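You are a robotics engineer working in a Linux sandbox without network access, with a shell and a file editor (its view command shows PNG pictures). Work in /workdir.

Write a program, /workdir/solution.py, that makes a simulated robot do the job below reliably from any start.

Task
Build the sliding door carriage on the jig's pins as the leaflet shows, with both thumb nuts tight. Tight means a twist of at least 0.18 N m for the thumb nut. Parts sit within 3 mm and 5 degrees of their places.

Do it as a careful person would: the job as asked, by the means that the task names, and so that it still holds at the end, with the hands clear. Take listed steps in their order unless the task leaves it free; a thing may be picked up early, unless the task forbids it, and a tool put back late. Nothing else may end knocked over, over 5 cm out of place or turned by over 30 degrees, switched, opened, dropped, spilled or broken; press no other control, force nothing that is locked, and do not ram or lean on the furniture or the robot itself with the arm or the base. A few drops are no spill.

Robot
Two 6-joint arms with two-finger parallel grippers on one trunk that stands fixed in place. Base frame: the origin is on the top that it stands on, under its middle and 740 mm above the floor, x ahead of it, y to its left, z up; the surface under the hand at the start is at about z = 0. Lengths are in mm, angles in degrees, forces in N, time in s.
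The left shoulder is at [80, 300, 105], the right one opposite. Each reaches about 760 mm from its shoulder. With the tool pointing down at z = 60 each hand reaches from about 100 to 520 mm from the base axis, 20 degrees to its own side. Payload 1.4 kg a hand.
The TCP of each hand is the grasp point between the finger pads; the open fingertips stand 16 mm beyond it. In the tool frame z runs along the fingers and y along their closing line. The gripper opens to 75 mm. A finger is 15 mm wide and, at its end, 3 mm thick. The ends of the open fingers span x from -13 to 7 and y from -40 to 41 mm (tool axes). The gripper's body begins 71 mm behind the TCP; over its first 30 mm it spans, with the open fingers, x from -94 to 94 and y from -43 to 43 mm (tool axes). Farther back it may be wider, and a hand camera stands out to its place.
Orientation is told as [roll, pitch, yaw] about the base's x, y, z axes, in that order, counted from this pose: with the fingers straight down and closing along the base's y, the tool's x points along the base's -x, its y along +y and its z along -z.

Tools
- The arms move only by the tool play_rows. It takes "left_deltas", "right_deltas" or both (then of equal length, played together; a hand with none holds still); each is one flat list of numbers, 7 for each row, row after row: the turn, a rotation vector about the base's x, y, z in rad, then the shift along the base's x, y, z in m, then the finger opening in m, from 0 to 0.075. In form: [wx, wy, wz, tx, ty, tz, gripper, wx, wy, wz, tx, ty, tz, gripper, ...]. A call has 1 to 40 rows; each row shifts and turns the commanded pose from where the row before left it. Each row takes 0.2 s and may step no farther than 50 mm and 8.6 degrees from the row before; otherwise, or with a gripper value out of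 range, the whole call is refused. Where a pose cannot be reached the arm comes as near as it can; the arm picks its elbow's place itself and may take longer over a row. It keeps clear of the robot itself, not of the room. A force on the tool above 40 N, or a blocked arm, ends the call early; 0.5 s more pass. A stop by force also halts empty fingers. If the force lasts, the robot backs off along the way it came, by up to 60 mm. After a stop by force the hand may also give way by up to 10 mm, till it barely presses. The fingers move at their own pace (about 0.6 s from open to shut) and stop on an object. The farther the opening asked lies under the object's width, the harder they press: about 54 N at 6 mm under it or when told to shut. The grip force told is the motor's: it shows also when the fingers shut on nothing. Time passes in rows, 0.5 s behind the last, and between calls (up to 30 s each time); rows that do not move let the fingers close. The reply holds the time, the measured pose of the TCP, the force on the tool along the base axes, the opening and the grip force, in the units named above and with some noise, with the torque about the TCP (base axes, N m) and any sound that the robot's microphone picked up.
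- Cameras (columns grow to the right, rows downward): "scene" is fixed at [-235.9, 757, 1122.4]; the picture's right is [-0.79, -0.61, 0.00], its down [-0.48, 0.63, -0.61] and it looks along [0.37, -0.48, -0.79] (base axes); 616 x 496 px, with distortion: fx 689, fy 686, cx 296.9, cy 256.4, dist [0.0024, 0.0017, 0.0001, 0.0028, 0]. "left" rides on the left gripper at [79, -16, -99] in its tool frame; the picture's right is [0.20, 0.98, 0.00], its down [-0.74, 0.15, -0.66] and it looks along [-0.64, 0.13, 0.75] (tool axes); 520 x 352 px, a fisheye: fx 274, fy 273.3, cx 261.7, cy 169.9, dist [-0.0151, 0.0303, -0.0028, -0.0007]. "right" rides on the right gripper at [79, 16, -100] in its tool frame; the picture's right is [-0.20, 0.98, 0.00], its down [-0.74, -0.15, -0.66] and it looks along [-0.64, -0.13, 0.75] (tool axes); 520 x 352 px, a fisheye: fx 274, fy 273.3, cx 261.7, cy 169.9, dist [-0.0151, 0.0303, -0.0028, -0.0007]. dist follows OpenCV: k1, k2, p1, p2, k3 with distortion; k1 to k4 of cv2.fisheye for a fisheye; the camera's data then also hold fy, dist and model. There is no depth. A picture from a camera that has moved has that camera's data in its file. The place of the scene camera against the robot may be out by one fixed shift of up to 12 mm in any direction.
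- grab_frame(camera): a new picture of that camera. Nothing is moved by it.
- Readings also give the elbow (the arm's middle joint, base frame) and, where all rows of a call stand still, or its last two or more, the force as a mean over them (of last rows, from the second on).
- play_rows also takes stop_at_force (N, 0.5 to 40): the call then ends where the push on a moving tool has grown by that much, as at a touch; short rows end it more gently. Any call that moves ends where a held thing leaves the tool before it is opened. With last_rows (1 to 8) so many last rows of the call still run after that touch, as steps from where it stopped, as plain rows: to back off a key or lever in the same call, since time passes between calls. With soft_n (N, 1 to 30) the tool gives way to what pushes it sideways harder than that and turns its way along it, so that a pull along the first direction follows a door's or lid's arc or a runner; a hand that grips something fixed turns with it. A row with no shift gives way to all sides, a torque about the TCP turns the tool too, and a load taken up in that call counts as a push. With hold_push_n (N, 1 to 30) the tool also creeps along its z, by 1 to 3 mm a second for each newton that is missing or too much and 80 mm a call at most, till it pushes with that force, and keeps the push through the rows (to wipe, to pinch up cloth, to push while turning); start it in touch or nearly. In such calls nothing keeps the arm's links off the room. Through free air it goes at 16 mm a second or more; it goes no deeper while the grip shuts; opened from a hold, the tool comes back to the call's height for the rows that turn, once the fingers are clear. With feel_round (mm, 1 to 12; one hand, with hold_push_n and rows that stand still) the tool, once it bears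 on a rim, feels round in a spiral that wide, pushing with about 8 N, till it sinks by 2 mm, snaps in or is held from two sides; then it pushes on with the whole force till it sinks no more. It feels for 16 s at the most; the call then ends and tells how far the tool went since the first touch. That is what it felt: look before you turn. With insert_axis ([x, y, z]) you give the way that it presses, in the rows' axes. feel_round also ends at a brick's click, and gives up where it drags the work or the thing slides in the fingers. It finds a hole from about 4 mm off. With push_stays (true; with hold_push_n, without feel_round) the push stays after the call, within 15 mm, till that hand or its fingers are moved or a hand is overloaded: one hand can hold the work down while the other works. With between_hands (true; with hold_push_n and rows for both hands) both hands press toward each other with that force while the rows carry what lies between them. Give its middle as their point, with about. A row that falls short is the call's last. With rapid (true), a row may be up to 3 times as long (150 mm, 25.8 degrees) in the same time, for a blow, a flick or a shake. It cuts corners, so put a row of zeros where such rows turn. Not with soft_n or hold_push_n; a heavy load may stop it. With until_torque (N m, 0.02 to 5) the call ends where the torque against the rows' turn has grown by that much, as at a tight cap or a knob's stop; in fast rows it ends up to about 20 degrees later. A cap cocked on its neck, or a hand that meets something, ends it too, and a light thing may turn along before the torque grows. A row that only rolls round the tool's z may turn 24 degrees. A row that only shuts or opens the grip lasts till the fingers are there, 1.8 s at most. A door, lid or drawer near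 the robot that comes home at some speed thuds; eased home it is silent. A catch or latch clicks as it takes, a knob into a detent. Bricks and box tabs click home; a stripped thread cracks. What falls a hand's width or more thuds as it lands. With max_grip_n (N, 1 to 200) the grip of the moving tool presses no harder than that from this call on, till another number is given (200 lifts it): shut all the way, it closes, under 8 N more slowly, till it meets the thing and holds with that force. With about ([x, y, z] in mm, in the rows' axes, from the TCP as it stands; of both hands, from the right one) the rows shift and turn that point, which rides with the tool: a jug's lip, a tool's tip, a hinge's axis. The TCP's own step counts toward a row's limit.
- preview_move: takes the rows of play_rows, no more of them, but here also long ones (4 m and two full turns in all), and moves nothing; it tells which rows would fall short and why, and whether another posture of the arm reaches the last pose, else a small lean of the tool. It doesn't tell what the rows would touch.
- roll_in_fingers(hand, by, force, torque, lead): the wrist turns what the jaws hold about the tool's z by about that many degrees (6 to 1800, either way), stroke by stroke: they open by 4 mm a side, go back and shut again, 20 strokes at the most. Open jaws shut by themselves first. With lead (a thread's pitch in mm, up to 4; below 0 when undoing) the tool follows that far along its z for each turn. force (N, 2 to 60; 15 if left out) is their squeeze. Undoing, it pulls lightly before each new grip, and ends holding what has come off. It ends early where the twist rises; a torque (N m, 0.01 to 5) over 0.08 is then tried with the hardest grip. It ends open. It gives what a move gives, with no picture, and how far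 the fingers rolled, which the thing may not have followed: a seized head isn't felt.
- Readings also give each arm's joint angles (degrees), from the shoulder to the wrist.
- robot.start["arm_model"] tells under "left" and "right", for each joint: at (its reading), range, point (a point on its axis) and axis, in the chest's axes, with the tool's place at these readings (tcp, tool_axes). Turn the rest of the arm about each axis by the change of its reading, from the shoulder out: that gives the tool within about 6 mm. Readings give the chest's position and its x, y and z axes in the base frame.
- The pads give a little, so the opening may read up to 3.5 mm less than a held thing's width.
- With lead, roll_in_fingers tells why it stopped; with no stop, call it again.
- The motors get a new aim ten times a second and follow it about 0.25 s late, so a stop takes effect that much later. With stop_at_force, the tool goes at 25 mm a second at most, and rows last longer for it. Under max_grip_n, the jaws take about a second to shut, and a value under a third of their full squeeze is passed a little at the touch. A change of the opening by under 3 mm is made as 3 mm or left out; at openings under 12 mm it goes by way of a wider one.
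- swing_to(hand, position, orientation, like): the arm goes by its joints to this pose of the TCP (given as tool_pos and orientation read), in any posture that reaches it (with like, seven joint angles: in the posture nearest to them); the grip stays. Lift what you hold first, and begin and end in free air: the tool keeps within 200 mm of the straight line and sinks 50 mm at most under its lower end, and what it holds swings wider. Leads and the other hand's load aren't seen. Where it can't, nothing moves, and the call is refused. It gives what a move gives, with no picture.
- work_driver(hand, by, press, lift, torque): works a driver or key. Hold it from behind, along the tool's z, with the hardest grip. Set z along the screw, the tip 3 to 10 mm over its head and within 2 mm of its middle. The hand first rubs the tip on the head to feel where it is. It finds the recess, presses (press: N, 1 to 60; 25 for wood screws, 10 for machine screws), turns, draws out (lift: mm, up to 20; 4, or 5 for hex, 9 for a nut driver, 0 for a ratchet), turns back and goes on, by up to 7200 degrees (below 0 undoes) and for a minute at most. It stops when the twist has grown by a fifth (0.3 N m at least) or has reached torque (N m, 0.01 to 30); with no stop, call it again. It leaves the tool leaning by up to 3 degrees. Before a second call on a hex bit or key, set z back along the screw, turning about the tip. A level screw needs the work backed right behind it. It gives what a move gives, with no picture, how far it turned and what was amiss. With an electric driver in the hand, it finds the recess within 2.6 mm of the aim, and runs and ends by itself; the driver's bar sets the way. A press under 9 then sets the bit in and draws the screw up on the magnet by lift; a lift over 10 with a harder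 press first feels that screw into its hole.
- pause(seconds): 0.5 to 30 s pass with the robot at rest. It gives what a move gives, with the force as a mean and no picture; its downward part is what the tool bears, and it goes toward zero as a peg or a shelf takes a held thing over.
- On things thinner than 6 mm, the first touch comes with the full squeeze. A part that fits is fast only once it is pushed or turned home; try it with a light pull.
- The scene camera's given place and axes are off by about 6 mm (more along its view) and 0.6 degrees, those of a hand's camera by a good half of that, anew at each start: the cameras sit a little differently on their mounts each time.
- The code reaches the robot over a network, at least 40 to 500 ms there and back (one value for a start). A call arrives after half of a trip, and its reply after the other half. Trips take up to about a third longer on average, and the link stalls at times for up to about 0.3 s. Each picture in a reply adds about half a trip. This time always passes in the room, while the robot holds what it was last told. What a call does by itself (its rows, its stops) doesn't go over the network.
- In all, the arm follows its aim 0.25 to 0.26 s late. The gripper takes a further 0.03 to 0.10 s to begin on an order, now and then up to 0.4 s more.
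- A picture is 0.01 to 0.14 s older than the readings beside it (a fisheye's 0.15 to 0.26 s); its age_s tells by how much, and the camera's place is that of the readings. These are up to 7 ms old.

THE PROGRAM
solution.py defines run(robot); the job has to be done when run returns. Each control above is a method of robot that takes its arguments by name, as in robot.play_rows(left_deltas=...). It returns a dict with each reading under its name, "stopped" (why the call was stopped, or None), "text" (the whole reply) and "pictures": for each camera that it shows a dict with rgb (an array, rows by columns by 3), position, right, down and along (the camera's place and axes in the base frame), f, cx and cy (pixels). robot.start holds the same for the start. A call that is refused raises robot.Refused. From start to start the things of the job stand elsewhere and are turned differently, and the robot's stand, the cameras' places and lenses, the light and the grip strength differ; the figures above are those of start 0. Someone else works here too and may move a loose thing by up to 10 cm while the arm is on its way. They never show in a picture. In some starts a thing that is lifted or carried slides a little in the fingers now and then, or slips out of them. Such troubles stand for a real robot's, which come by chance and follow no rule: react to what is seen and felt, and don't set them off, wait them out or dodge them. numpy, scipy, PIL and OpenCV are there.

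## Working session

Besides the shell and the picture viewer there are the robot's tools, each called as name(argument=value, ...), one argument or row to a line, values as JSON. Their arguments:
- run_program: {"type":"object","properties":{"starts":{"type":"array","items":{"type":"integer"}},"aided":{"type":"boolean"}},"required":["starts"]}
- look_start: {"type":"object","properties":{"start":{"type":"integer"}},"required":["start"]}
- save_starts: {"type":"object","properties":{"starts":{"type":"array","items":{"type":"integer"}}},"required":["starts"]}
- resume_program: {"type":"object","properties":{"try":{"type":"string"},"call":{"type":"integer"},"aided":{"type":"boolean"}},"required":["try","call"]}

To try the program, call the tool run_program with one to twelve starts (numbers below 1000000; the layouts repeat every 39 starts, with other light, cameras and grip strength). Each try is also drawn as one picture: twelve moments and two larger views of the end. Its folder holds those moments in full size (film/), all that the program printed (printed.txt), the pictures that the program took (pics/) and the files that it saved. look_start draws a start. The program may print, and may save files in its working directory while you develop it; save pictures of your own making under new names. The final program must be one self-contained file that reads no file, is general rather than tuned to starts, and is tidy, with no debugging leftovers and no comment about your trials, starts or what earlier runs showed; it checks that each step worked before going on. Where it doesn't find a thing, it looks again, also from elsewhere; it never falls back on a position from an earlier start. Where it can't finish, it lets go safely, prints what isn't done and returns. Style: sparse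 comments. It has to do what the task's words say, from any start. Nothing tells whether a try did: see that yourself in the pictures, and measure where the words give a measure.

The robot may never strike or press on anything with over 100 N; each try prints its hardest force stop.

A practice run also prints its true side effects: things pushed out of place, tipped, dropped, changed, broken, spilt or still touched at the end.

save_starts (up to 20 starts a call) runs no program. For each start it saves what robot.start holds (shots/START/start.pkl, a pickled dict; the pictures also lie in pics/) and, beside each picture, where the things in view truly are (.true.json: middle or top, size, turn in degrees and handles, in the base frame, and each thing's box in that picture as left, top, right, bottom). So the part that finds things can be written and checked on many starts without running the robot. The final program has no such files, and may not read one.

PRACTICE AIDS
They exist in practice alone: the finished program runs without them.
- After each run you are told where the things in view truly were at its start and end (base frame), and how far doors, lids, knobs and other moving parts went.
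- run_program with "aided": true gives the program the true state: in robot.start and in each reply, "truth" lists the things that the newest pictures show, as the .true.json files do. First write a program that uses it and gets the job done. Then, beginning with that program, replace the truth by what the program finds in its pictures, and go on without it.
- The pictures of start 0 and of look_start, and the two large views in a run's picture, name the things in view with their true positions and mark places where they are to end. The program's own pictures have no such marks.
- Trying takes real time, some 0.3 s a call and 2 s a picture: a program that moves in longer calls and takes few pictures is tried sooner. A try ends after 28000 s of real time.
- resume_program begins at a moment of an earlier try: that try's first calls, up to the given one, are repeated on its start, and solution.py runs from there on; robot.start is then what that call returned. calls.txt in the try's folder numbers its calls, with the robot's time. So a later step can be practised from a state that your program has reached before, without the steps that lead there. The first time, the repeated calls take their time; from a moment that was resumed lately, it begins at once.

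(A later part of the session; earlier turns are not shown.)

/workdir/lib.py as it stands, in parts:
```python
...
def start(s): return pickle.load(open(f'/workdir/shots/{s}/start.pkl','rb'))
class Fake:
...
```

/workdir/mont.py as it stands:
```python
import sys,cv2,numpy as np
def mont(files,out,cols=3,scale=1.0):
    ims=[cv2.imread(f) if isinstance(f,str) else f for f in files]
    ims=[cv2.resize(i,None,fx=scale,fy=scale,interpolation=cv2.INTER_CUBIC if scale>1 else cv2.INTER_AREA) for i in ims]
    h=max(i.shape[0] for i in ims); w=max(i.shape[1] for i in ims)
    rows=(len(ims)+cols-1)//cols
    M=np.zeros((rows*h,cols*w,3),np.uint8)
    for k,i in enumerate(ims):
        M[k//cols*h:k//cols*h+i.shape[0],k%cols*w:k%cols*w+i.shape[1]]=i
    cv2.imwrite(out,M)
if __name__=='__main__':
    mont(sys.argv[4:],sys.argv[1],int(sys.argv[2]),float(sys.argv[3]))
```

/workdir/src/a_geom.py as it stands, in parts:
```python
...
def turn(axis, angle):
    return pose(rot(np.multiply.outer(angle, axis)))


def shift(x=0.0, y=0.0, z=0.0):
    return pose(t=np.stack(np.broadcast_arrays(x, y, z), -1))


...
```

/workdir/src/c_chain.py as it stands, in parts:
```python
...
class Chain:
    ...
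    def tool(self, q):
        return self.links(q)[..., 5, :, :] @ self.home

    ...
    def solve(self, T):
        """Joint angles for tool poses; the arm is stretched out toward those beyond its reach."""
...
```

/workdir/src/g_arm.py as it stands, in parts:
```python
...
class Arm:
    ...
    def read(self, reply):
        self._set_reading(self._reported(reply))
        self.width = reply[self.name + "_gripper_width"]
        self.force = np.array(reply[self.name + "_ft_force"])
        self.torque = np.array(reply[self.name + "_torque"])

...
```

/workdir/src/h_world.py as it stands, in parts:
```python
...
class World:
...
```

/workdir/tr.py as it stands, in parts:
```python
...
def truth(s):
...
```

```bash
cd /workdir; cat t11.py; cat t7.py; cat tr.py; cat base.py exlib.py ex3.py 2>/dev/null | head -200; free -m
```

```text
from t7 import *
P=np.array([(inv(J[s])@tpose(t))[:2,3] for s in range(39) if s not in(11,13,30,34) for t in truth(s) if t['name'] in KIND and t['name']!='leaflet']); print(P.min(0),P.max(0))
R=[]
for s in map(int,sys.argv[2:]):
    w,out=replay(s,f'006_start{s}',False); jig=w.every('jig')[0]; keep=w.things
    w.things=[t for t in keep if t.kind in('jig','leaflet')]; w.add('rests',np.eye(4),np.zeros(6),jig)
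    TT=[(KIND[t['name']],tpose(t)) for t in truth(s) if t['name'] in KIND]
    for i,(l,p,C,r,_) in enumerate(out):
        if i==1 or i%2 and i<8: continue
        p.camera=Link(w.belief,None,C,np.zeros(6))
        for kind in ORDER[1:9]:
            for sc,T in w.scan(p,kind,apply(jig.pose(),[0,-80,0]),520,3):
                if sc<.2: continue
                sh=SHAPES[kind]; best=None
                for flip in ([0] if kind in ROUND+('bar',) else [0,np.pi]):
                    c=sh.patches[next(iter(sh.patches))].mean(0)*[1,1,0]
                    Tc=inv(C)@T@shift(*c)@turn(EZ,flip)@shift(*-c); sg=w.sight(p,sh,Tc)
                    F,H,sup=sg.fit(Tc,np.diag(spread(4,4,5,4) if kind in('frame','bar') else spread(.3,0 if kind in ROUND else 10,3,.5))+Sight.FLOOR)
                    f=(sup,sg.colouring(F,F),F,sg.unobstructed(F,np.vstack(list(sh.patches.values()))).mean())
                    if best is None or f[0]+f[1]>best[0]+best[1]: best=f
                Tw=C@best[2]; e=[(norm(Tw[:2,3]-U[:2,3]),0 if kind in ROUND else abs(deg(wrap(heading(Tw)-heading(U),np.pi if kind=='bar' else 2*np.pi)))) for k,U in TT if k==kind]
                e=min(e) if e else (999,0)
                R.append((s,i,kind,sc,best[0],best[1],best[3],sh.radius*p.f[0]/norm(Tc[:3,3]),*e,Tw,cv2.getRectSubPix(p.rgb[...,::-1].astype(np.uint8),(60,60) if sh.radius<50 else (160,160),tuple(np.clip(p.project(apply(best[2],sh.centre)),0,600).tolist()))))
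pickle.dump(R,open(sys.argv[1],'wb'))
from lib import *
J=pickle.load(open('jigs.pkl','rb'))
def replay(s,d,verbose=True):
    w=World(Fake(s)); L=pickle.load(open(f'runs/{d}/log.pkl','rb')); A={a.name:a for a in w.arms}
    for a in w.arms: a.camera.T=calibrate_mount(Picture(w.robot.start['pictures'][a.name]),a.given_mount,75)[0]
    p=w.prepare(w.robot.start['pictures']['scene']); w.find_leaflet(p)
    for t in truth(s):
        if t['name'] in KIND and t['name']!='leaflet' and t['tilt']==0 and t['foot_top_z'][0]<2: w.add(KIND[t['name']],tpose(t),spread(.05,1,.5,.1))
    for t in w.things:
        if t.kind in ROUND: t.reset(None,t.T,spread(.05,0,.5,.1))
    def get(l):
        for a in w.arms: a.read(l['st'])
        return w.prepare(l['pic'],A.get(l['cam']))
    p=get([l for l in L if l['cam']=='scene'][0]); w.observe_all(p)
    if s==30: J[s]=flat(365,-20,-np.pi/2)
    w.add('jig',flat(*J[s][:2,3],heading(J[s])),spread(.05,2,15,.1))
    out=[]
    for l in sorted(L,key=lambda l:{'':0,'jig':1}.get(l['tag'],2))*1:
        p=get(l); t=time.time(); r=w.observe_all(p); t=time.time()-t
        if verbose: print(l['cam'][0],l['tag'],'%.1fs'%t,' '.join('%s:%.2f/%.0f/%.1f'%(k.kind[:3],*k.debug[:3]) for k,v in r.items() if v is not None))
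        out.append((l,p,p.camera.pose(),r,draw(w,p)))
    return w,out
if __name__=='__main__':
    s=int(sys.argv[1]); w,out=replay(s,f'006_start{s}')
    for a in w.arms: print(deg(a.joints.offsets),a.joints.parent.T[:3,3]-a.chain.base,twist(a.flange.T))
    mont([o[4] for o in out[2:8]],'v/a.png',3,.8)
import json,glob,pickle
def truth(s):
    out=[]
    for f in sorted(glob.glob(f'/workdir/shots/{s}/pics/*.true.json')):
        d=json.load(open(f)); d=d['things'] if isinstance(d,dict) and 'things' in d else d
        for t in d:
            if not any(o['name']==t['name'] and o['centre']==t['centre'] for o in out): out.append(t)
    try:
        for l in pickle.load(open(f'/workdir/runs/006_start{s}/log.pkl','rb')):
            for t in l['truth'] or []:
                if not any(o['name']==t['name'] and abs(o['centre'][0]-t['centre'][0])+abs(o['centre'][1]-t['centre'][1])<5 for o in out): out.append(t)
    except FileNotFoundError: pass
    return out
import pickle
class X:
    def __init__(s,robot):
        s.r=robot; s.st=dict(robot.start); s.log=[]; s.g={'left':75,'right':75}
        s.K={h:Kin(robot.start['arm_model'][h],np.array(robot.start['chest position'])) for h in s.g}
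        s.truth=robot.start.get('truth')
    def pose(s,h): return np.array(s.st[h+'_tool_pos'],float), rpy2R(s.st[h+'_orientation'])
    def q(s,h): return np.array(s.st[h+'_joint angles'])[Kin.REAL]
    def rows(s,h,rows,**kw):
        r=s.r.play_rows(**{h+'_deltas':[float(x) for row in rows for x in row]},**kw); s.st.update(r)
        if r['stopped'] or 'out of reach' in r['text']: print('!!',r['stopped'],[l for l in r['text'].split('\n') if 'reach' in l])
        return r
    def ik(s,h,p,R):
        sg=1 if h=='left' else -1
        az=np.degrees(np.arctan2(p[1]-sg*300,p[0]-60))
        yaw=(np.degrees(np.arctan2(-R[1,0],-R[0,0]))-az+180)%360-180
        return s.K[h].ik(np.array(p,float),R,[-sg*az,25,75,60,90,sg*yaw],4)
    def go(s,h,p,R,g=None,still=2,quiet=False):
        if g is not None: s.g[h]=g
        q1=s.ik(h,p,R)
        if q1 is None: print('no ik',h,p,R2rpy(R)); return False
        q0=s.q(h); K=s.K[h]; n=1
        while True:
            P=[s.pose(h)]+[K.fk(q0+(q1-q0)*t) for t in np.arange(1,n+1)/n]
            rows=[[*logR(b[1]@a[1].T),*((b[0]-a[0])/1000),s.g[h]/1000] for a,b in zip(P,P[1:])]
            A=np.array(rows)
            if np.linalg.norm(A[:,:3],axis=1).max()<0.14 and np.linalg.norm(A[:,3:6],axis=1).max()<0.035: break
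            n+=1
        rows+=[[0]*6+[s.g[h]/1000]]*still
        for i in range(0,len(rows),40): r=s.rows(h,rows[i:i+40])
        if not quiet: print(h,'cmd',np.round(p,1),np.round(R2rpy(R),1),'got',r[h+'_tool_pos'],r[h+'_orientation'],r[h+'_ft_force'],r['time'])
        return True
    def d(s,h,dp,w=(0,0,0),n=1,still=2,g=None,**kw):
        if g is not None: s.g[h]=g
        return s.rows(h,[[*(np.array(w)/n),*(np.array(dp)/n/1000),s.g[h]/1000]]*n+[[0]*6+[s.g[h]/1000]]*still,**kw)
    def pic(s,c,tag=''):
        r=s.r.grab_frame(camera=c); p=r['pictures'][c]
        s.log.append(dict(cam=c,tag=tag,pic=p,st={k:v for k,v in s.st.items() if k not in('pictures','text','truth')},truth=r.get('truth')))
        return p
    def save(s): pickle.dump(s.log,open('log.pkl','wb'))
def toolR(h,p,tilt,yaw):
    az=np.arctan2(p[1]-(300 if h=='left' else -300),p[0]-60)
    return rv([0,0,az])@rv([0,-np.radians(tilt),0])@rpy2R([0,0,yaw])
def run(robot):
    x=X(robot)
    lf=[t for t in x.truth if t['name']=='leaflet'][0]; c=np.array(lf['centre'][:2]+[0.]); Rl=rv([0,0,np.radians(lf['yaw'])])
    def free(p,R):
        P=p+np.array([(0,0,16),(-94,0,-71),(-44,60,-71),(-44,-60,-71),(0,60,-60),(0,-60,-60),(94,0,-90),(-130,0,-160)])@R.T
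        Q=(P-c)@Rl
        d=np.maximum.reduce([np.abs(Q[:,0])-210,(-96-Q[:,1])*.81+Q[:,2]*.59,Q[:,1]-100])
        return d.min()>40
    def at(h,az,r,z,t=0,yaw=0):
        sg=1 if h=='left' else -1; a=np.radians(az)*sg
        p=np.array([60+r*np.cos(a),sg*300+r*np.sin(a),z]); return p,toolR(h,p,t,yaw)
    def tr(h,p,R,g=None):
        if not free(p,R): print('blocked',h,p); return False
        return x.go(h,p,R,g,still=1,quiet=True)
    def sweep(h,az0,az1,r):
        return all(free(*at(h,a,r,140)) for a in np.linspace(az0,az1,12))
    cur={}
    for h in('left','right'):
        sg=1 if h=='left' else -1
        az=-x.q(h)[0]*sg*sg*(1 if h=='left' else -1)*(1 if h=='left' else 1)
        p=x.pose(h)[0]; az=np.degrees(np.arctan2(p[1]-sg*300,p[0]-60))*sg
        tr(h,*at(h,az,170,140),g=2); cur[h]=az
        if sweep(h,az,80,170): tr(h,*at(h,80,170,140)); cur[h]=80
        else: tr(h,*at(h,-50,170,140)); cur[h]=-50
    x.pic('scene')
    jig=c+Rl@[41,-228,0]
    for h in('left','right'):
        sg=1 if h=='left' else -1; park=cur[h]
        for az in (80,40,0,-30,-60):
            if sweep(h,cur[h],az,170) and tr(h,*at(h,az,170,145)): cur[h]=az; x.pic(h,'ring')
        d=jig-[60,sg*300,0]; az=np.degrees(np.arctan2(d[1],d[0]))*sg; r=min(np.hypot(d[0],d[1]),500)
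        if az>-75 and sweep(h,cur[h],az,170):
            tr(h,*at(h,az,170,145)); cur[h]=az
            for dr,z,t,yaw in((-60,140,12,0),(-10,115,15 if r<450 else 25,45),(-10,115,15 if r<450 else 25,-45)):
                if tr(h,*at(h,az,r+dr,z,t,yaw)): x.pic(h,'jig')
            tr(h,*at(h,az,170,145))
        if h=='left': tr(h,*at(h,park,170,140))
    x.pic('scene')
    x.save()
               total        used        free      shared  buff/cache   available
Mem:            3984        2675        1293          13         235        1309
Swap:              0           0           0
```

```bash
cd /workdir; sleep 200; ls -la d1.pkl d2.pkl; cat /tmp/bash_jobs.1000/7ccb7e679d07/stdout; python3 - <<'E'
import pickle
s=pickle.load(open('shots/0/start.pkl','rb'))
print(s.keys()); print(s['text'][:1500])
E
cat runs/006_start0/calls.txt | head -8; ls runs/006_start0
```

```text
dict_keys(['stopped', 'text', 'time', 'left_tool_pos', 'left_orientation', 'left_ft_force', 'left_torque', 'left_gripper_width', 'left_grasp_force', 'left_joint angles', 'left_elbow', 'right_tool_pos', 'right_orientation', 'right_ft_force', 'right_torque', 'right_gripper_width', 'right_grasp_force', 'right_joint angles', 'right_elbow', 'chest position', 'chest axes', 'pictures', 'arm_model'])
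time: 0.0
left_tool_pos: [397.6, 296.4, 116.9]
left_orientation: [-0.2, 0.7, 0.0]
left_ft_force: [0.3, 0.4, 0.5]
left_torque: [0.02, 0.01, 0.02]
left_gripper_width: 75.0
left_grasp_force: 0.1
left_joint angles: [0.4, 25.2, 0.0, 75.6, 79.8, 89.8, 0.4]
left_elbow: [192.1, 299.0, 343.9]
right_tool_pos: [397.0, -296.3, 122.1]
right_orientation: [0.3, 1.4, 0.1]
right_ft_force: [-0.3, 0.1, -0.9]
right_torque: [0.0, 0.02, -0.01]
right_gripper_width: 75.0
right_grasp_force: 0.0
right_joint angles: [0.4, 26.0, 0.0, 73.5, 81.9, 89.7, 0.4]
right_elbow: [196.1, -298.8, 342.1]
chest position: [0.0, -0.0, 104.9]
chest axes: [[1.0, 0.0, 0.0], [0.0, 1.0, 0.0], [0.0, 0.0, 1.0]]
1 1.8 s play_rows
2 4.8 s play_rows
3 6.5 s play_rows
4 9.6 s play_rows
5 9.6 s grab_frame
6 10.7 s play_rows
7 10.8 s grab_frame
8 12.8 s play_rows
calls.txt
film
film.png
log.pkl
pics
printed.txt
solution.pyls: cannot access 'd1.pkl': No such file or directory
ls: cannot access 'd2.pkl': No such file or directory
```

```bash
cd /workdir; kill -- -$(cat /tmp/bash_jobs.1000/7ccb7e679d07/pid); mkdir -p exp; cat > build.sh <<'E'
#!/bin/bash
# build.sh [extra files...] -> solution.py
cd /workdir; cat src/[a-y]_*.py "$@" > solution.py; python3 -m py_compile solution.py && wc -l solution.py
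E
chmod +x build.sh
cat > exp/e1.py <<'E'
import pickle
def run(robot):
    w=World(robot); a=w.arms[0]; c=a.chain; log=[]
    def play(qs,tag,**kw):
        path=np.concatenate([[a.aim],c.tool(np.array(qs))])
        rows=np.c_[Rotation.from_matrix(path[1:,:3,:3]@np.swapaxes(path[:-1,:3,:3],1,2)).as_rotvec(),np.diff(path[:,:3,3],axis=0)/1000,np.full(len(qs),0.0)]
        r=robot.play_rows(left_deltas=rows.ravel().tolist(),**kw); a.read(r); a.aim=path[-1]
        log.append(dict(tag=tag,qs=np.array(qs),q=a.joints.read,T=a.reading,f=a.force,t=r['time'],text=r['text'],stopped=r['stopped']))
        return r
    q=a.joints.read.copy()
    az=np.arctan2(*(a.reading[:3,3]-c.base)[1::-1])
    T=shift(*c.base)@turn(EZ,az)@shift(300,0,90)@DOWN
    q1=c.solve(T); play(np.linspace(q,q1,9)[1:],'go'); q=q1
    print(robot.preview_move(left_deltas=[0,0,0,0.01,0,0,0.07]*2))
    print(robot.preview_move(left_deltas=[0,0,0,0.01,0,0,0.07,0,0,0,0.5,0,0,0.07]))
    print(robot.preview_move(left_deltas=[0,0,0,0.01,0,0,0.07,0,0,0,-0.4,-0.25,0,0.07]))
    play([q]*3,'still')
    for s in [1]*8+[-1]*12+[1]*6:
        q=q+s*rad([.08,.08,.08,.25,.25,.25])*[1,1,-1,1,1,1]; play([q],'step')
    play([q]*5,'still')
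    amp=rad([.5,.5,.5,1,1,1])
    for k in range(6):
        q=q+rng.standard_normal(6)*rad(.6); play([q],'jump')
        play([q+amp*x for x in (1,-.85,.7,-.55,.4,-.25,0)],'dither')
    T=c.tool(q)
    for k in range(3):
        for dz in [-4]*5+[4]*5:
            T=shift(z=dz)@T; play([c.solve(T)],'z')
        T=shift(-20,15)@T; play([c.solve(T)]*2,'xy')
    T=shift(z=50-T[2,3])@T; play([c.solve(T)]*2,'low')
    for k in range(30):
        T=shift(z=-2)@T; r=play([c.solve(T)],'press')
        if r['stopped'] or a.force[2]>22: break
    for k in range(10):
        T=shift(z=2)@T; r=play([c.solve(T)],'up')
    pickle.dump(log,open('log.pkl','wb'))
E
./build.sh exp/e1.py; python3 - <<'E'
from lib import *
for s in (0,1,2,3,5,6,7,8):
    st=start(s); p=np.array(st['left_tool_pos']); az=np.arctan2(p[1]-300,p[0]-60); c=np.array([60+240*np.cos(az)+0,345+240*np.sin(az)])
    print(s,p,sorted([(round(norm(np.array(t['centre'][:2])-c)),t['name']) for t in truth(s)])[:2])
E
```

```text
1061 solution.py
0 [397.6 296.4 116.9] [(109, 'carriage frame'), (133, 'track wiper')]
1 [396.8 296.7 116.7] [(87, 'carriage frame'), (227, 'thumb nut')]
2 [396.8 297.2 126.8] [(40, 'track wiper'), (140, 'axle bush')]
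3 [397.9 296.4 119.2] [(74, 'track wiper'), (170, 'axle bush')]
5 [397.5 296.8 116.5] [(65, 'carriage frame'), (189, 'thumb nut')]
6 [395.  296.4 117.2] [(82, 'grooved door wheel'), (106, 'track wiper')]
7 [397.2 296.6 117.1] [(11, 'carriage frame'), (149, 'grooved door wheel')]
8 [397.  296.6 117.1] [(56, 'grooved door wheel'), (101, 'track wiper')]
```

run_program(
  starts=[0,6],
  aided=true,
)

```text
start 0: the program ran to its end; ended at 102 s after 118 calls; force stops 0; side effects: none; picture: runs/007_start0/film.png
truly, at the start (base frame, mm): carriage frame middle [237.0, 432.0, 28.0], turned -28.0 degrees; axle bush middle [640.0, 270.0, 10.0], turned 88.0 degrees; grooved door wheel middle [364.0, 190.0, 8.0], turned -152.0 degrees; axle bush middle [487.0, -113.0, 10.0], turned -156.0 degrees; grooved door wheel middle [471.0, 38.0, 8.0], turned 27.0 degrees; anti-jump block middle [556.0, -276.0, 9.0], turned 83.0 degrees; end buffer middle [384.0, -340.0, 9.0], turned 161.0 degrees; track wiper middle [404.0, 260.0, 9.0], turned -68.0 degrees; cover bar middle [344.0, -182.0, 9.0], turned 138.0 degrees; thumb nut middle [499.0, 364.0, 8.0], turned 12.0 degrees; thumb nut middle [340.0, -439.0, 8.0], turned -144.0 degrees; leaflet middle [621.0, 17.0, 133.0], turned -90.0 degrees; taped screw carton middle [750.0, 560.0, 30.0], turned -84.0 degrees
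truly, at the end (base frame, mm): carriage frame middle [237.0, 432.0, 28.0], turned -28.0 degrees; axle bush middle [640.0, 270.0, 10.0], turned 88.0 degrees; grooved door wheel middle [364.0, 190.0, 8.0], turned -152.0 degrees; axle bush middle [487.0, -113.0, 10.0], turned -156.0 degrees; grooved door wheel middle [471.0, 38.0, 8.0], turned 27.0 degrees; anti-jump block middle [556.0, -276.0, 9.0], turned 83.0 degrees; end buffer middle [384.0, -340.0, 9.0], turned 161.0 degrees; track wiper middle [404.0, 260.0, 9.0], turned -68.0 degrees; cover bar middle [344.0, -182.0, 9.0], turned 138.0 degrees; thumb nut middle [499.0, 364.0, 8.0], turned 12.0 degrees; thumb nut middle [340.0, -439.0, 8.0], turned -144.0 degrees; leaflet middle [621.0, 17.0, 133.0], turned -90.0 degrees
0.0, 16.0]}, {'name': 'thumb nut', 'centre': [340.0, -439.0, 8.0], 'size': [28.0, 28.0, 16.0], 'yaw': -144.0, 'tilt': 0, 'foot_top_z': [0.0, 16.0]}, {'name': 'leaflet', 'centre': [621.0, 17.0, 133.0], 'size': [420.0, 193.0, 265.0], 'yaw': -90.0, 'tilt': 0, 'foot_top_z': [0.0, 265.0]}], 'pictures': {}}
{'stopped': None, 'text': "left hand would fall short: row 2 (row 2: the arm would meet the robot's body; short by 19.0 mm and 0.0 degrees; no clear posture reaches the last pose from here; it does with the tool turned by [-15.0, 0.0, 0.0] degrees about the base axes)", 'left hand would fall short': "row 2 (row 2: the arm would meet the robot's body; short by 19.0 mm and 0.0 degrees; no clear posture reaches the last pose from here; it does with the tool turned by [-15.0, 0.0, 0.0] degrees about the base axes)", 'truth': [{'name': 'carriage frame', 'centre': [237.0, 432.0, 28.0], 'size': [170.0, 76.0, 44.0], 'yaw': -28.0, 'tilt': 4, 'foot_top_z': [-1.0, 57.0]}, {'name': 'axle bush', 'centre': [640.0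, 270.0, 10.0], 'size': [22.0, 22.0, 19.0], 'yaw': 88.0, 'tilt': 0, 'foot_top_z': [0.0, 19.0]}, {'name': 'grooved door wheel', 'centre': [364.0, 190.0, 8.0], 'size': [44.0, 44.0, 15.0], 'yaw': -152.0, 'tilt': 0, 'foot_top_z': [0.0, 15.0]}, {'name': 'axle bush', 'centre': [487.0, -113.0, 10.0], 'size': [22.0, 22.0, 19.0], 'yaw': -156.0, 'tilt': 0, 'foot_top_z': [0.0, 19.0]}, {'name': 'grooved door wheel', 'centre': [471.0, 38.0, 8.0], 'size': [44.0, 44.0, 15.0], 'yaw': 27.0, 'tilt': 0, 'foot_top_z': [0.0, 15.0]}, {'name': 'anti-jump block', 'centre': [556.0, -276.0, 9.0], 'size': [26.0, 54.0, 18.0], 'yaw': 83.0, 'tilt': 0, 'foot_top_z': [0.0, 18.0]}, {'name': 'end buffer', 'centre': [384.0, -340.0, 9.0], 'size': [35.0, 34.0, 18.0], 'yaw': 161.0, 'tilt': 0, 'foot_top_z': [0.0, 18.0]}, {'name': 'track wiper', 'centre': [404.0, 260.0, 9.0], 'size': [31.0, 40.0, 18.0], 'yaw': -68.0, 'tilt': 0, 'foot_top_z': [0.0, 18.0]}, {'name': 'cover bar', 'centre': [344.0, -182.0, 9.0], 'size': [170.0, 28.0, 17.0], 'yaw': 138.0, 'tilt': 0, 'foot_top_z': [0.0, 17.0]}, {'name': 'thumb nut', 'centre': [499.0, 364.0, 8.0], 'size': [28.0, 28.0, 16.0], 'yaw': 12.0, 'tilt': 0, 'foot_top_z': [0.0, 16.0]}, {'name': 'thumb nut', 'centre': [340.0, -439.0, 8.0], 'size': [28.0, 28.0, 16.0], 'yaw': -144.0, 'tilt': 0, 'foot_top_z': [0.0, 16.0]}, {'name': 'leaflet', 'centre': [621.0, 17.0, 133.0], 'size': [420.0, 193.0, 265.0], 'yaw': -90.0, 'tilt': 0, 'foot_top_z': [0.0, 265.0]}], 'pictures': {}}

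start 6: the program ran to its end; ended at 100 s after 117 calls; force stops 0; side effects: none; picture: runs/007_start6/film.png
truly, at the start (base frame, mm): carriage frame middle [142.0, 127.0, 22.0], turned -155.0 degrees; axle bush middle [281.0, 60.0, 10.0], turned 107.0 degrees; grooved door wheel middle [220.0, 324.0, 8.0], turned -45.0 degrees; axle bush middle [191.0, -263.0, 10.0], turned -174.0 degrees; grooved door wheel middle [538.0, -285.0, 8.0], turned 21.0 degrees; anti-jump block middle [372.0, -283.0, 9.0], turned 176.0 degrees; end buffer middle [366.0, -154.0, 9.0], turned -132.0 degrees; track wiper middle [399.0, 381.0, 9.0], turned -36.0 degrees; cover bar middle [151.0, -68.0, 9.0], turned 90.0 degrees; thumb nut middle [436.0, -170.0, 8.0], turned 145.0 degrees; thumb nut middle [326.0, -378.0, 8.0], turned 79.0 degrees; leaflet middle [588.0, 69.0, 133.0], turned -95.0 degrees
truly, at the end (base frame, mm): carriage frame middle [142.0, 127.0, 22.0], turned -155.0 degrees; axle bush middle [281.0, 60.0, 10.0], turned 107.0 degrees; grooved door wheel middle [220.0, 324.0, 8.0], turned -45.0 degrees; axle bush middle [191.0, -263.0, 10.0], turned -174.0 degrees; grooved door wheel middle [538.0, -285.0, 8.0], turned 21.0 degrees; anti-jump block middle [372.0, -283.0, 9.0], turned 176.0 degrees; end buffer middle [366.0, -154.0, 9.0], turned -132.0 degrees; track wiper middle [399.0, 381.0, 9.0], turned -36.0 degrees; cover bar middle [151.0, -68.0, 9.0], turned 90.0 degrees; thumb nut middle [436.0, -170.0, 8.0], turned 145.0 degrees; thumb nut middle [326.0, -378.0, 8.0], turned 79.0 degrees; leaflet middle [588.0, 69.0, 133.0], turned -95.0 degrees
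[0.0, 16.0]}, {'name': 'thumb nut', 'centre': [326.0, -378.0, 8.0], 'size': [28.0, 28.0, 16.0], 'yaw': 79.0, 'tilt': 0, 'foot_top_z': [0.0, 16.0]}, {'name': 'leaflet', 'centre': [588.0, 69.0, 133.0], 'size': [420.0, 193.0, 265.0], 'yaw': -95.0, 'tilt': 0, 'foot_top_z': [0.0, 265.0]}], 'pictures': {}}
{'stopped': None, 'text': "left hand would fall short: row 2 (row 2: the arm would meet the robot's body; short by 19.0 mm and 0.0 degrees; no clear posture reaches the last pose from here; it does with the tool turned by [-15.0, 0.0, 0.0] degrees about the base axes)", 'left hand would fall short': "row 2 (row 2: the arm would meet the robot's body; short by 19.0 mm and 0.0 degrees; no clear posture reaches the last pose from here; it does with the tool turned by [-15.0, 0.0, 0.0] degrees about the base axes)", 'truth': [{'name': 'carriage frame', 'centre': [142.0, 127.0, 22.0], 'size': [170.0, 76.0, 44.0], 'yaw': -155.0, 'tilt': 0, 'foot_top_z': [0.0, 44.0]}, {'name': 'axle bush', 'centre': [281.0, 60.0, 10.0], 'size': [22.0, 22.0, 19.0], 'yaw': 107.0, 'tilt': 0, 'foot_top_z': [0.0, 19.0]}, {'name': 'grooved door wheel', 'centre': [220.0, 324.0, 8.0], 'size': [44.0, 44.0, 15.0], 'yaw': -45.0, 'tilt': 0, 'foot_top_z': [0.0, 15.0]}, {'name': 'axle bush', 'centre': [191.0, -263.0, 10.0], 'size': [22.0, 22.0, 19.0], 'yaw': -174.0, 'tilt': 0, 'foot_top_z': [0.0, 19.0]}, {'name': 'grooved door wheel', 'centre': [538.0, -285.0, 8.0], 'size': [44.0, 44.0, 15.0], 'yaw': 21.0, 'tilt': 0, 'foot_top_z': [0.0, 15.0]}, {'name': 'anti-jump block', 'centre': [372.0, -283.0, 9.0], 'size': [26.0, 54.0, 18.0], 'yaw': 176.0, 'tilt': 0, 'foot_top_z': [0.0, 18.0]}, {'name': 'end buffer', 'centre': [366.0, -154.0, 9.0], 'size': [35.0, 34.0, 18.0], 'yaw': -132.0, 'tilt': 0, 'foot_top_z': [0.0, 18.0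]}, {'name': 'track wiper', 'centre': [399.0, 381.0, 9.0], 'size': [31.0, 40.0, 18.0], 'yaw': -36.0, 'tilt': 0, 'foot_top_z': [0.0, 18.0]}, {'name': 'cover bar', 'centre': [151.0, -68.0, 9.0], 'size': [170.0, 28.0, 17.0], 'yaw': 90.0, 'tilt': 0, 'foot_top_z': [0.0, 17.0]}, {'name': 'thumb nut', 'centre': [436.0, -170.0, 8.0], 'size': [28.0, 28.0, 16.0], 'yaw': 145.0, 'tilt': 0, 'foot_top_z': [0.0, 16.0]}, {'name': 'thumb nut', 'centre': [326.0, -378.0, 8.0], 'size': [28.0, 28.0, 16.0], 'yaw': 79.0, 'tilt': 0, 'foot_top_z': [0.0, 16.0]}, {'name': 'leaflet', 'centre': [588.0, 69.0, 133.0], 'size': [420.0, 193.0, 265.0], 'yaw': -95.0, 'tilt': 0, 'foot_top_z': [0.0, 265.0]}], 'pictures': {}}
```

```bash
cd /workdir; grep -o "^{'stopped[^[]*" runs/007_start0/printed.txt | cut -c1-400; cat > t12.py <<'E'
from lib import *
for s in (0,6):
    L=pickle.load(open(f'runs/007_start{s}/log.pkl','rb')); c=World(Fake(s)).arms[0].chain
    q0=L[1]['qs'][-1]
    for i,l in enumerate(L):
        if s==6 and l['tag'] not in('dither','press'): continue
        if l['tag']=='z' and i>52: continue
        print(l['tag'],'aim-q',deg(l['qs'][-1]-l['q']),'err',l['T'][:3,3]-c.tool(l['qs'][-1])[:3,3],*(['z %.1f'%l['T'][2,3],l['f'],l['stopped'] or ''] if l['tag'] in('press','up') else []))
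E
python3 t12.py
```

```text
{'stopped': None, 'text': 'every row is in reach', 'every row is in reach': '', 'truth': 
{'stopped': None, 'text': 'left hand would fall short: row 2 (row 2: joint 4 at its end (1 is at the shoulder); short by 387.0 mm and 0.0 degrees; no clear posture reaches the last pose from here)', 'left hand would fall short': 'row 2 (row 2: joint 4 at its end (1 is at the shoulder); short by 387.0 mm and 0.0 degrees; no clear posture reaches the last pose from here)', 'truth': 
{'stopped': None, 'text': "left hand would fall short: row 2 (row 2: the arm would meet the robot's body; short by 19.0 mm and 0.0 degrees; no clear posture reaches the last pose from here; it does with the tool turned by 
go aim-q [-0.02 -0.42  0.54 -0.52  0.1  -0.13] err [ 0.22 -0.5   0.3 ]
still aim-q [-0.   -0.37  0.31 -0.35  0.1  -0.12] err [-0.08 -0.4  -0.4 ]
step aim-q [ 0.15 -0.03  0.02 -0.13  0.35  0.11] err [-0.49 -0.12  0.01]
step aim-q [ 0.13 -0.01 -0.04  0.04  0.1   0.25] err [-0.    0.55 -0.19]
step aim-q [ 0.16  0.15 -0.24  0.23  0.16  0.06] err [-0.11  0.42 -0.29]
step aim-q [ 0.08  0.23 -0.29  0.35  0.21  0.25] err [ 0.17 -0.   -0.2 ]
step aim-q [ 0.17  0.31 -0.35  0.58  0.56  0.51] err [ 0.85 -0.34 -0.22]
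step aim-q [ 0.1   0.39 -0.44  0.52  0.22  0.21] err [ 0.23  0.03 -0.14]
step aim-q [ 0.18  0.42 -0.5   0.8   0.47  0.46] err [ 1.11 -0.1  -0.46]
step aim-q [ 0.27  0.42 -0.62  0.46  0.45  0.32] err [-0.92  0.36 -0.59]
step aim-q [ 0.21  0.2  -0.29  0.2   0.3  -0.01] err [-0.49  0.2  -0.26]
step aim-q [ 0.07  0.05 -0.14 -0.15  0.05 -0.12] err [-1.27  0.13 -0.14]
step aim-q [ 0.04  0.04 -0.09 -0.23  0.08 -0.02] err [-1.35 -0.04  0.08]
step aim-q [-0.1  -0.08  0.13 -0.17 -0.28 -0.23] err [-0.13  0.1   0.2 ]
step aim-q [ 0.1  -0.17  0.2  -0.29 -0.14 -0.  ] err [-0.31  0.92  0.11]
step aim-q [-0.08 -0.21  0.2  -0.5  -0.49 -0.25] err [-1.2   0.85  0.11]
step aim-q [-0.05 -0.34  0.36 -0.47 -0.15  0.01] err [-0.39  0.18  0.01]
step aim-q [-0.07 -0.09  0.   -0.02 -0.2  -0.28] err [-0.08 -0.   -0.4 ]
step aim-q [-0.13 -0.13 -0.01 -0.21 -0.25 -0.21] err [-0.98 -0.08 -0.51]
step aim-q [ 0.04 -0.22  0.11 -0.2   0.1   0.19] err [-0.37  0.04 -0.53]
step aim-q [-0.07 -0.28  0.14 -0.42 -0.15  0.01] err [-1.17  0.06 -0.56]
step aim-q [-0.07 -0.29  0.15  0.03 -0.19 -0.26] err [ 0.73 -0.03 -0.89]
step aim-q [-0.02 -0.23  0.11  0.16  0.06  0.06] err [ 1.13 -0.24 -0.86]
step aim-q [-0.15 -0.23  0.11  0.12  0.01  0.2 ] err [ 0.93 -0.66 -0.83]
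step aim-q [-0.05 -0.12 -0.09  0.26  0.15  0.07] err [ 0.62 -0.68 -1.11]
step aim-q [ 0.03  0.03 -0.23  0.59  0.4   0.32] err [ 1.42 -0.8  -1.1 ]
step aim-q [ 0.1   0.01 -0.19  0.33  0.25  0.36] err [ 0.51  0.08 -0.89]
step aim-q [ 0.12  0.11 -0.2   0.28  0.4   0.25] err [ 0.3  -0.35 -0.39]
still aim-q [ 0.12  0.11 -0.2   0.28  0.4   0.25] err [ 0.3  -0.35 -0.39]
jump aim-q [0.19 0.04 0.1  0.23 0.18 0.46] err [1.46 0.81 0.34]
dither aim-q [-0.06 -0.05 -0.15  0.07 -0.11 -0.09] err [-0.44 -0.09 -0.86]
jump aim-q [ 0.12  0.26 -0.26 -0.05  0.01 -0.06] err [-1.32  0.61  0.42]
dither aim-q [ 0.13  0.11 -0.24  0.09  0.11  0.04] err [-0.72  0.41 -0.38]
jump aim-q [-0.2  -0.06 -0.28 -0.12 -0.03  0.11] err [-1.85 -0.91 -1.23]
dither aim-q [-0.03  0.06  0.    0.08  0.07  0.19] err [ 0.35 -0.21  0.27]
jump aim-q [ 0.07  0.2   0.09 -0.19 -0.12  0.35] err [-0.28  1.01  1.47]
dither aim-q [-0.05  0.1   0.07 -0.05  0.08  0.24] err [ 0.12 -0.29  0.77]
jump aim-q [ 0.17  0.11 -0.19 -0.35 -0.2   0.15] err [-2.29  1.65  0.14]
dither aim-q [-0.    0.1   0.18 -0.21  0.09  0.07] err [ 0.01 -0.25  1.34]
jump aim-q [-0.22 -0.1   0.11 -0.13  0.13  0.27] err [-0.09 -1.32  0.03]
dither aim-q [-0.02  0.2  -0.08 -0.03  0.02  0.17] err [-0.49 -0.02  0.73]
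z aim-q [-0.1   0.28  0.25 -0.25  0.02  0.09] err [ 0.21 -0.52  2.53]
z aim-q [-0.1   0.26  0.4  -0.37  0.02  0.09] err [ 0.41 -0.52  3.03]
z aim-q [-0.06  0.27  0.53 -0.51  0.02  0.23] err [ 0.51 -0.22  3.63]
z aim-q [-0.06  0.29  0.41 -0.42  0.02  0.23] err [ 0.41 -0.22  3.23]
z aim-q [-0.01  0.4   0.15 -0.37  0.02  0.28] err [-0.59  0.08  2.83]
z aim-q [-0.08  0.24 -0.43  0.17  0.03  0.21] err [-1.29 -0.32 -0.47]
z aim-q [-0.06  0.17 -0.42  0.32  0.02  0.23] err [-0.59 -0.22 -0.87]
z aim-q [-0.09  0.09 -0.29  0.19  0.03  0.2 ] err [-0.59 -0.42 -0.77]
z aim-q [-0.04 -0.03 -0.36  0.27  0.03  0.25] err [-0.59 -0.12 -1.67]
z aim-q [-0.13 -0.12 -0.51  0.41  0.03  0.17] err [-0.69 -0.62 -2.77]
xy aim-q [-0.45 -0.34  0.53 -0.4  -0.08 -0.06] err [ 0.81 -2.02  0.63]
z aim-q [-0.24 -0.23  0.49 -0.57 -0.08  0.05] err [-0.09 -0.92  1.13]
xy aim-q [-0.17  0.07 -0.   -0.18 -0.08  0.12] err [-0.69 -0.52  0.43]
xy aim-q [-0.33 -0.17  0.22 -0.03 -0.18 -0.14] err [ 1.02 -0.92  0.13]
low aim-q [-0.28  0.43  0.27 -0.28 -0.22 -0.09] err [ 0.82 -0.52  2.9 ]
press aim-q [-0.25  0.46 -0.02 -0.13 -0.24  0.04] err [-0.08 -0.42  1.9 ] z 49.9 [-0.5  0.   0.6] 
press aim-q [-0.34  0.48  0.18 -0.34 -0.24 -0.05] err [ 0.22 -0.82  2.8 ] z 48.8 [0.9 0.1 0.2] 
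press aim-q [-0.2   0.48  0.09 -0.24 -0.24 -0.01] err [ 0.02 -0.22  2.4 ] z 46.4 [ 0.4 -0.2 -0.1] 
press aim-q [-0.11  0.37  0.37 -0.32 -0.22  0.08] err [1.12 0.38 3.  ] z 45.0 [-0.2 -0.7  1.2] 
press aim-q [-0.04  0.2   0.33 -0.21 -0.23  0.15] err [1.12 0.78 2.1 ] z 42.1 [-1.   0.4  1.2] 
press aim-q [-0.17  0.44  0.27 -0.39 -0.23  0.12] err [0.42 0.08 3.  ] z 41.0 [0.5 0.1 0.4] 
press aim-q [-0.15  0.34  0.15 -0.27 -0.25  0.14] err [0.12 0.18 2.1 ] z 38.1 [ 0.1  0.4 -0.3] 
press aim-q [-0.09  0.44  0.28 -0.4  -0.23  0.2 ] err [0.42 0.48 3.  ] z 37.0 [-0.4  0.9  0.2] 
press aim-q [-0.07  0.23  0.4  -0.42 -0.25  0.22] err [0.82 0.68 2.6 ] z 34.6 [ 0.  -0.2  0.7] 
press aim-q [-0.16  0.33  0.27 -0.38 -0.25  0.13] err [0.42 0.18 2.5 ] z 32.5 [ 0.1  0.4 -0.3] 
press aim-q [-0.11  0.44  0.18 -0.41 -0.25  0.18] err [-0.08  0.38  2.7 ] z 30.7 [ 0.  -0.3  0.7] 
press aim-q [-0.08  0.38  0.38 -0.54 -0.25  0.21] err [0.42 0.58 3.2 ] z 29.2 [-0.2 -0.1  0. ] 
press aim-q [-0.14  0.42  0.27 -0.38 -0.23  0.15] err [0.62 0.28 2.9 ] z 26.9 [ 0.4  0.  -0.3] 
press aim-q [-0.02  0.42  0.19 -0.29 -0.23  0.27] err [0.42 0.88 2.5 ] z 24.5 [ 0.  -0.7  1. ] 
press aim-q [-0.11  0.4   0.17 -0.34 -0.25  0.18] err [0.12 0.38 2.4 ] z 22.4 [-0.3  0.2  0.6] 
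press aim-q [-0.2   0.31  0.21 -0.2  -0.23  0.19] err [0.92 0.08 2.1 ] z 20.1 [-0.3  0.6  0.7] 
press aim-q [-0.08  0.44  0.21 -0.33 -0.23  0.21] err [0.52 0.58 2.7 ] z 18.7 [ 0.3 -0.5  0.3] 
press aim-q [-0.08  0.64  0.37 -0.59 -0.22  0.21] err [0.72 0.58 4.2 ] z 18.2 [ 0.  -0.4  4.3] 
press aim-q [-0.09  0.84  0.63 -1.06 -0.22  0.2 ] err [0.72 0.48 6.2 ] z 18.2 [1.  0.3 5.4] 
press aim-q [-0.16  1.04  0.92 -1.55 -0.22  0.13] err [0.82 0.18 8.3 ] z 18.3 [ 0.5 -0.1  6.3] 
press aim-q [-0.16  1.2   1.17 -1.95 -0.22  0.13] err [ 0.92  0.18 10.  ] z 18.0 [ 1.4 -0.7  9.2] 
press aim-q [-0.08  1.62  1.2  -2.21 -0.19  0.21] err [ 0.72  0.48 12.  ] z 18.0 [ 0.8  0.3 10.8] 
press aim-q [-0.08  1.84  1.46 -2.68 -0.19  0.21] err [ 0.72  0.48 14.  ] z 18.0 [ 1.4 -0.3 11.3] 
press aim-q [-0.14  2.02  1.69 -3.1  -0.19  0.15] err [ 0.82  0.18 15.8 ] z 17.8 [ 0.9  0.7 13.8] 
press aim-q [-0.07  2.41  1.75 -3.35 -0.17  0.22] err [ 0.82  0.48 17.7 ] z 17.7 [ 0.3 -0.5 13.3] 
press aim-q [-0.12  2.61  2.   -3.8  -0.16  0.27] err [ 0.92  0.28 19.6 ] z 17.6 [-0.1  0.7 16.3] 
press aim-q [-0.08  2.81  2.22 -4.22 -0.16  0.31] err [ 0.92  0.48 21.4 ] z 17.4 [ 0.1  0.  16.5] 
press aim-q [-0.05  3.03  2.45 -4.67 -0.16  0.24] err [ 0.92  0.58 23.3 ] z 17.3 [ 0.1  0.  18.3] 
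press aim-q [-0.03  3.27  2.65 -5.11 -0.16  0.26] err [ 0.82  0.68 25.2 ] z 17.2 [ 0.6  0.1 19.4] 
press aim-q [-0.1   3.52  2.87 -5.58 -0.16  0.29] err [ 0.82  0.38 27.2 ] z 17.2 [ 0.9 -0.1 22.6] 
up aim-q [-0.02  3.32  2.61 -5.12 -0.16  0.27] err [ 0.62  0.68 25.3 ] z 17.3 [ 0.7  0.  20.2] 
up aim-q [-0.04  3.1   2.39 -4.68 -0.16  0.25] err [ 0.62  0.58 23.4 ] z 17.4 [-0.9  1.4 18.5] 
up aim-q [-0.    2.88  2.19 -4.26 -0.16  0.29] err [ 0.62  0.78 21.6 ] z 17.6 [ 0.7 -0.4 15.6] 
up aim-q [-0.12  2.66  1.97 -3.81 -0.16  0.27] err [ 0.72  0.28 19.7 ] z 17.7 [-0.4  0.6 14.4] 
up aim-q [-0.08  2.49  1.7  -3.28 -0.15  0.21] err [ 0.92  0.38 17.8 ] z 17.8 [ 1.3  0.5 13.8] 
up aim-q [-0.09  2.18  1.54 -2.91 -0.17  0.2 ] err [ 0.92  0.38 15.8 ] z 17.8 [-0.7 -0.1 11.9] 
up aim-q [-0.09  1.97  1.3  -2.46 -0.17  0.2 ] err [ 0.92  0.38 13.9 ] z 17.9 [-1.1 -0.9 10.9] 
up aim-q [-0.09  1.77  1.06 -2.02 -0.17  0.2 ] err [ 0.92  0.38 12.  ] z 18.0 [ 0.1 -0.3  8.2] 
up aim-q [-0.09  1.58  0.84 -1.6  -0.17  0.2 ] err [ 0.92  0.38 10.2 ] z 18.2 [-1.3 -0.4  5.7] 
up aim-q [-0.09  1.4   0.57 -1.15 -0.17  0.2 ] err [0.82 0.38 8.3 ] z 18.3 [-0.1  0.   5.5] 
dither aim-q [ 0.01  0.04 -0.14  0.17 -0.01 -0.05] err [ 0.06  0.03 -0.46]
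dither aim-q [ 0.02  0.22 -0.35  0.18  0.21  0.11] err [-0.82 -0.38 -0.28]
dither aim-q [ 0.1   0.01  0.11 -0.28  0.07 -0.01] err [-0.65  0.31  0.67]
dither aim-q [-0.07 -0.07  0.04 -0.25 -0.01 -0.21] err [-0.87 -0.48 -0.03]
dither aim-q [ 0.11 -0.15  0.16 -0.02  0.09 -0.04] err [ 0.62  0.27 -0.16]
dither aim-q [-0.05 -0.02  0.01 -0.1   0.12 -0.08] err [-0.39 -0.7   0.03]
press aim-q [-0.12  0.25  0.56 -0.61 -0.05 -0.35] err [ 0.82 -0.5   3.4 ] z 51.4 [-1.  -0.1  0.2] 
press aim-q [-0.03  0.3   0.48 -0.58 -0.05 -0.26] err [ 0.52 -0.1   3.3 ] z 49.3 [0.6 0.8 0.5] 
press aim-q [-0.1   0.39  0.33 -0.52 -0.05 -0.33] err [ 0.12 -0.5   3.1 ] z 47.1 [-0.7  0.   1.2] 
press aim-q [-0.07  0.3   0.41 -0.51 -0.05 -0.3 ] err [ 0.52 -0.3   3.  ] z 45.0 [ 0.3  0.5 -0.1] 
press aim-q [ 0.02  0.25  0.47 -0.52 -0.05 -0.21] err [0.72 0.2  3.  ] z 43.0 [0.4 0.3 0.8] 
press aim-q [ 0.13  0.31  0.36 -0.47 -0.05 -0.1 ] err [0.32 0.7  2.8 ] z 40.8 [ 0.1  0.5 -0.5] 
press aim-q [ 0.14  0.19  0.31 -0.29 -0.05 -0.09] err [0.62 0.8  2.  ] z 38.0 [-0.7 -0.1  0.5] 
press aim-q [ 0.12  0.11  0.51 -0.32 -0.04 -0.11] err [1.62 0.8  2.4 ] z 36.4 [ 0.2 -0.5  0.7] 
press aim-q [ 0.14  0.12  0.55 -0.48 -0.05 -0.09] err [1.22 0.9  2.7 ] z 34.7 [ 1.7  0.1 -0.8] 
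press aim-q [ 0.01  0.24  0.32 -0.36 -0.05 -0.12] err [0.62 0.2  2.3 ] z 32.3 [-0.2  0.5  0. ] 
press aim-q [ 0.08  0.25  0.35 -0.41 -0.05 -0.15] err [0.62 0.5  2.5 ] z 30.5 [0.2 0.1 1.8] 
press aim-q [ 0.09  0.36  0.4  -0.56 -0.05 -0.14] err [0.42 0.5  3.2 ] z 29.2 [-0.6 -0.2  0.8] 
press aim-q [-0.03  0.45  0.27 -0.52 -0.05 -0.16] err [ 0.02 -0.1   3.1 ] z 27.1 [ 0.6  0.2 -0.5] 
press aim-q [ 0.08  0.31  0.19 -0.3  -0.05 -0.16] err [0.22 0.4  2.1 ] z 24.1 [ 0.8  0.1 -0.1] 
press aim-q [ 0.    0.47  0.27 -0.55 -0.05 -0.23] err [0.02 0.   3.2 ] z 23.2 [ 0.6 -0.3  0.4] 
press aim-q [ 0.1   0.46  0.21 -0.37 -0.04 -0.13] err [0.32 0.5  2.8 ] z 20.8 [-0.2 -0.2  0.4] 
press aim-q [ 0.07  0.36  0.28 -0.45 -0.05 -0.16] err [0.32 0.4  2.7 ] z 18.7 [-0.7 -0.3  2.8] 
press aim-q [ 0.04  0.54  0.57 -0.92 -0.05 -0.09] err [0.42 0.3  4.7 ] z 18.7 [ 0.  -0.3  3.4] 
press aim-q [-0.    0.74  0.82 -1.36 -0.05 -0.13] err [0.42 0.1  6.6 ] z 18.6 [1.2 0.  5.9] 
press aim-q [ 0.    1.02  0.97 -1.7  -0.04 -0.13] err [0.42 0.1  8.5 ] z 18.5 [0.4 0.  7.9] 
press aim-q [ 0.    1.23  1.23 -2.17 -0.04 -0.13] err [ 0.42  0.1  10.5 ] z 18.5 [-0.6 -0.2  8. ] 
press aim-q [-0.03  1.53  1.38 -2.51 -0.03 -0.16] err [ 0.42 -0.1  12.4 ] z 18.4 [ 0.9  0.  10.7] 
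press aim-q [ 0.01  1.73  1.64 -2.98 -0.03 -0.12] err [ 0.42  0.1  14.4 ] z 18.4 [-0.3  0.4 11. ] 
press aim-q [ 0.13  1.95  1.87 -3.42 -0.03 -0.1 ] err [ 0.32  0.6  16.3 ] z 18.3 [-0.2  0.6 13.5] 
press aim-q [ 0.05  2.15  2.12 -3.87 -0.03 -0.08] err [ 0.42  0.3  18.2 ] z 18.2 [-0.4  0.5 15. ] 
press aim-q [ 0.07  2.37  2.36 -4.34 -0.03 -0.06] err [ 0.42  0.4  20.2 ] z 18.2 [-0.9 -0.3 16.5] 
press aim-q [ 0.07  2.69  2.51 -4.71 -0.01 -0.16] err [ 0.42  0.3  22.2 ] z 18.2 [-0.1  0.4 18.5] 
press aim-q [ 0.08  2.94  2.72 -5.17 -0.01 -0.16] err [ 0.32  0.3  24.2 ] z 18.2 [-0.1 -0.9 19.4] 
press aim-q [ 0.04  3.15  2.96 -5.62 -0.01 -0.09] err [ 0.42  0.2  26.1 ] z 18.1 [ 0.4 -0.6 22.2] 
```

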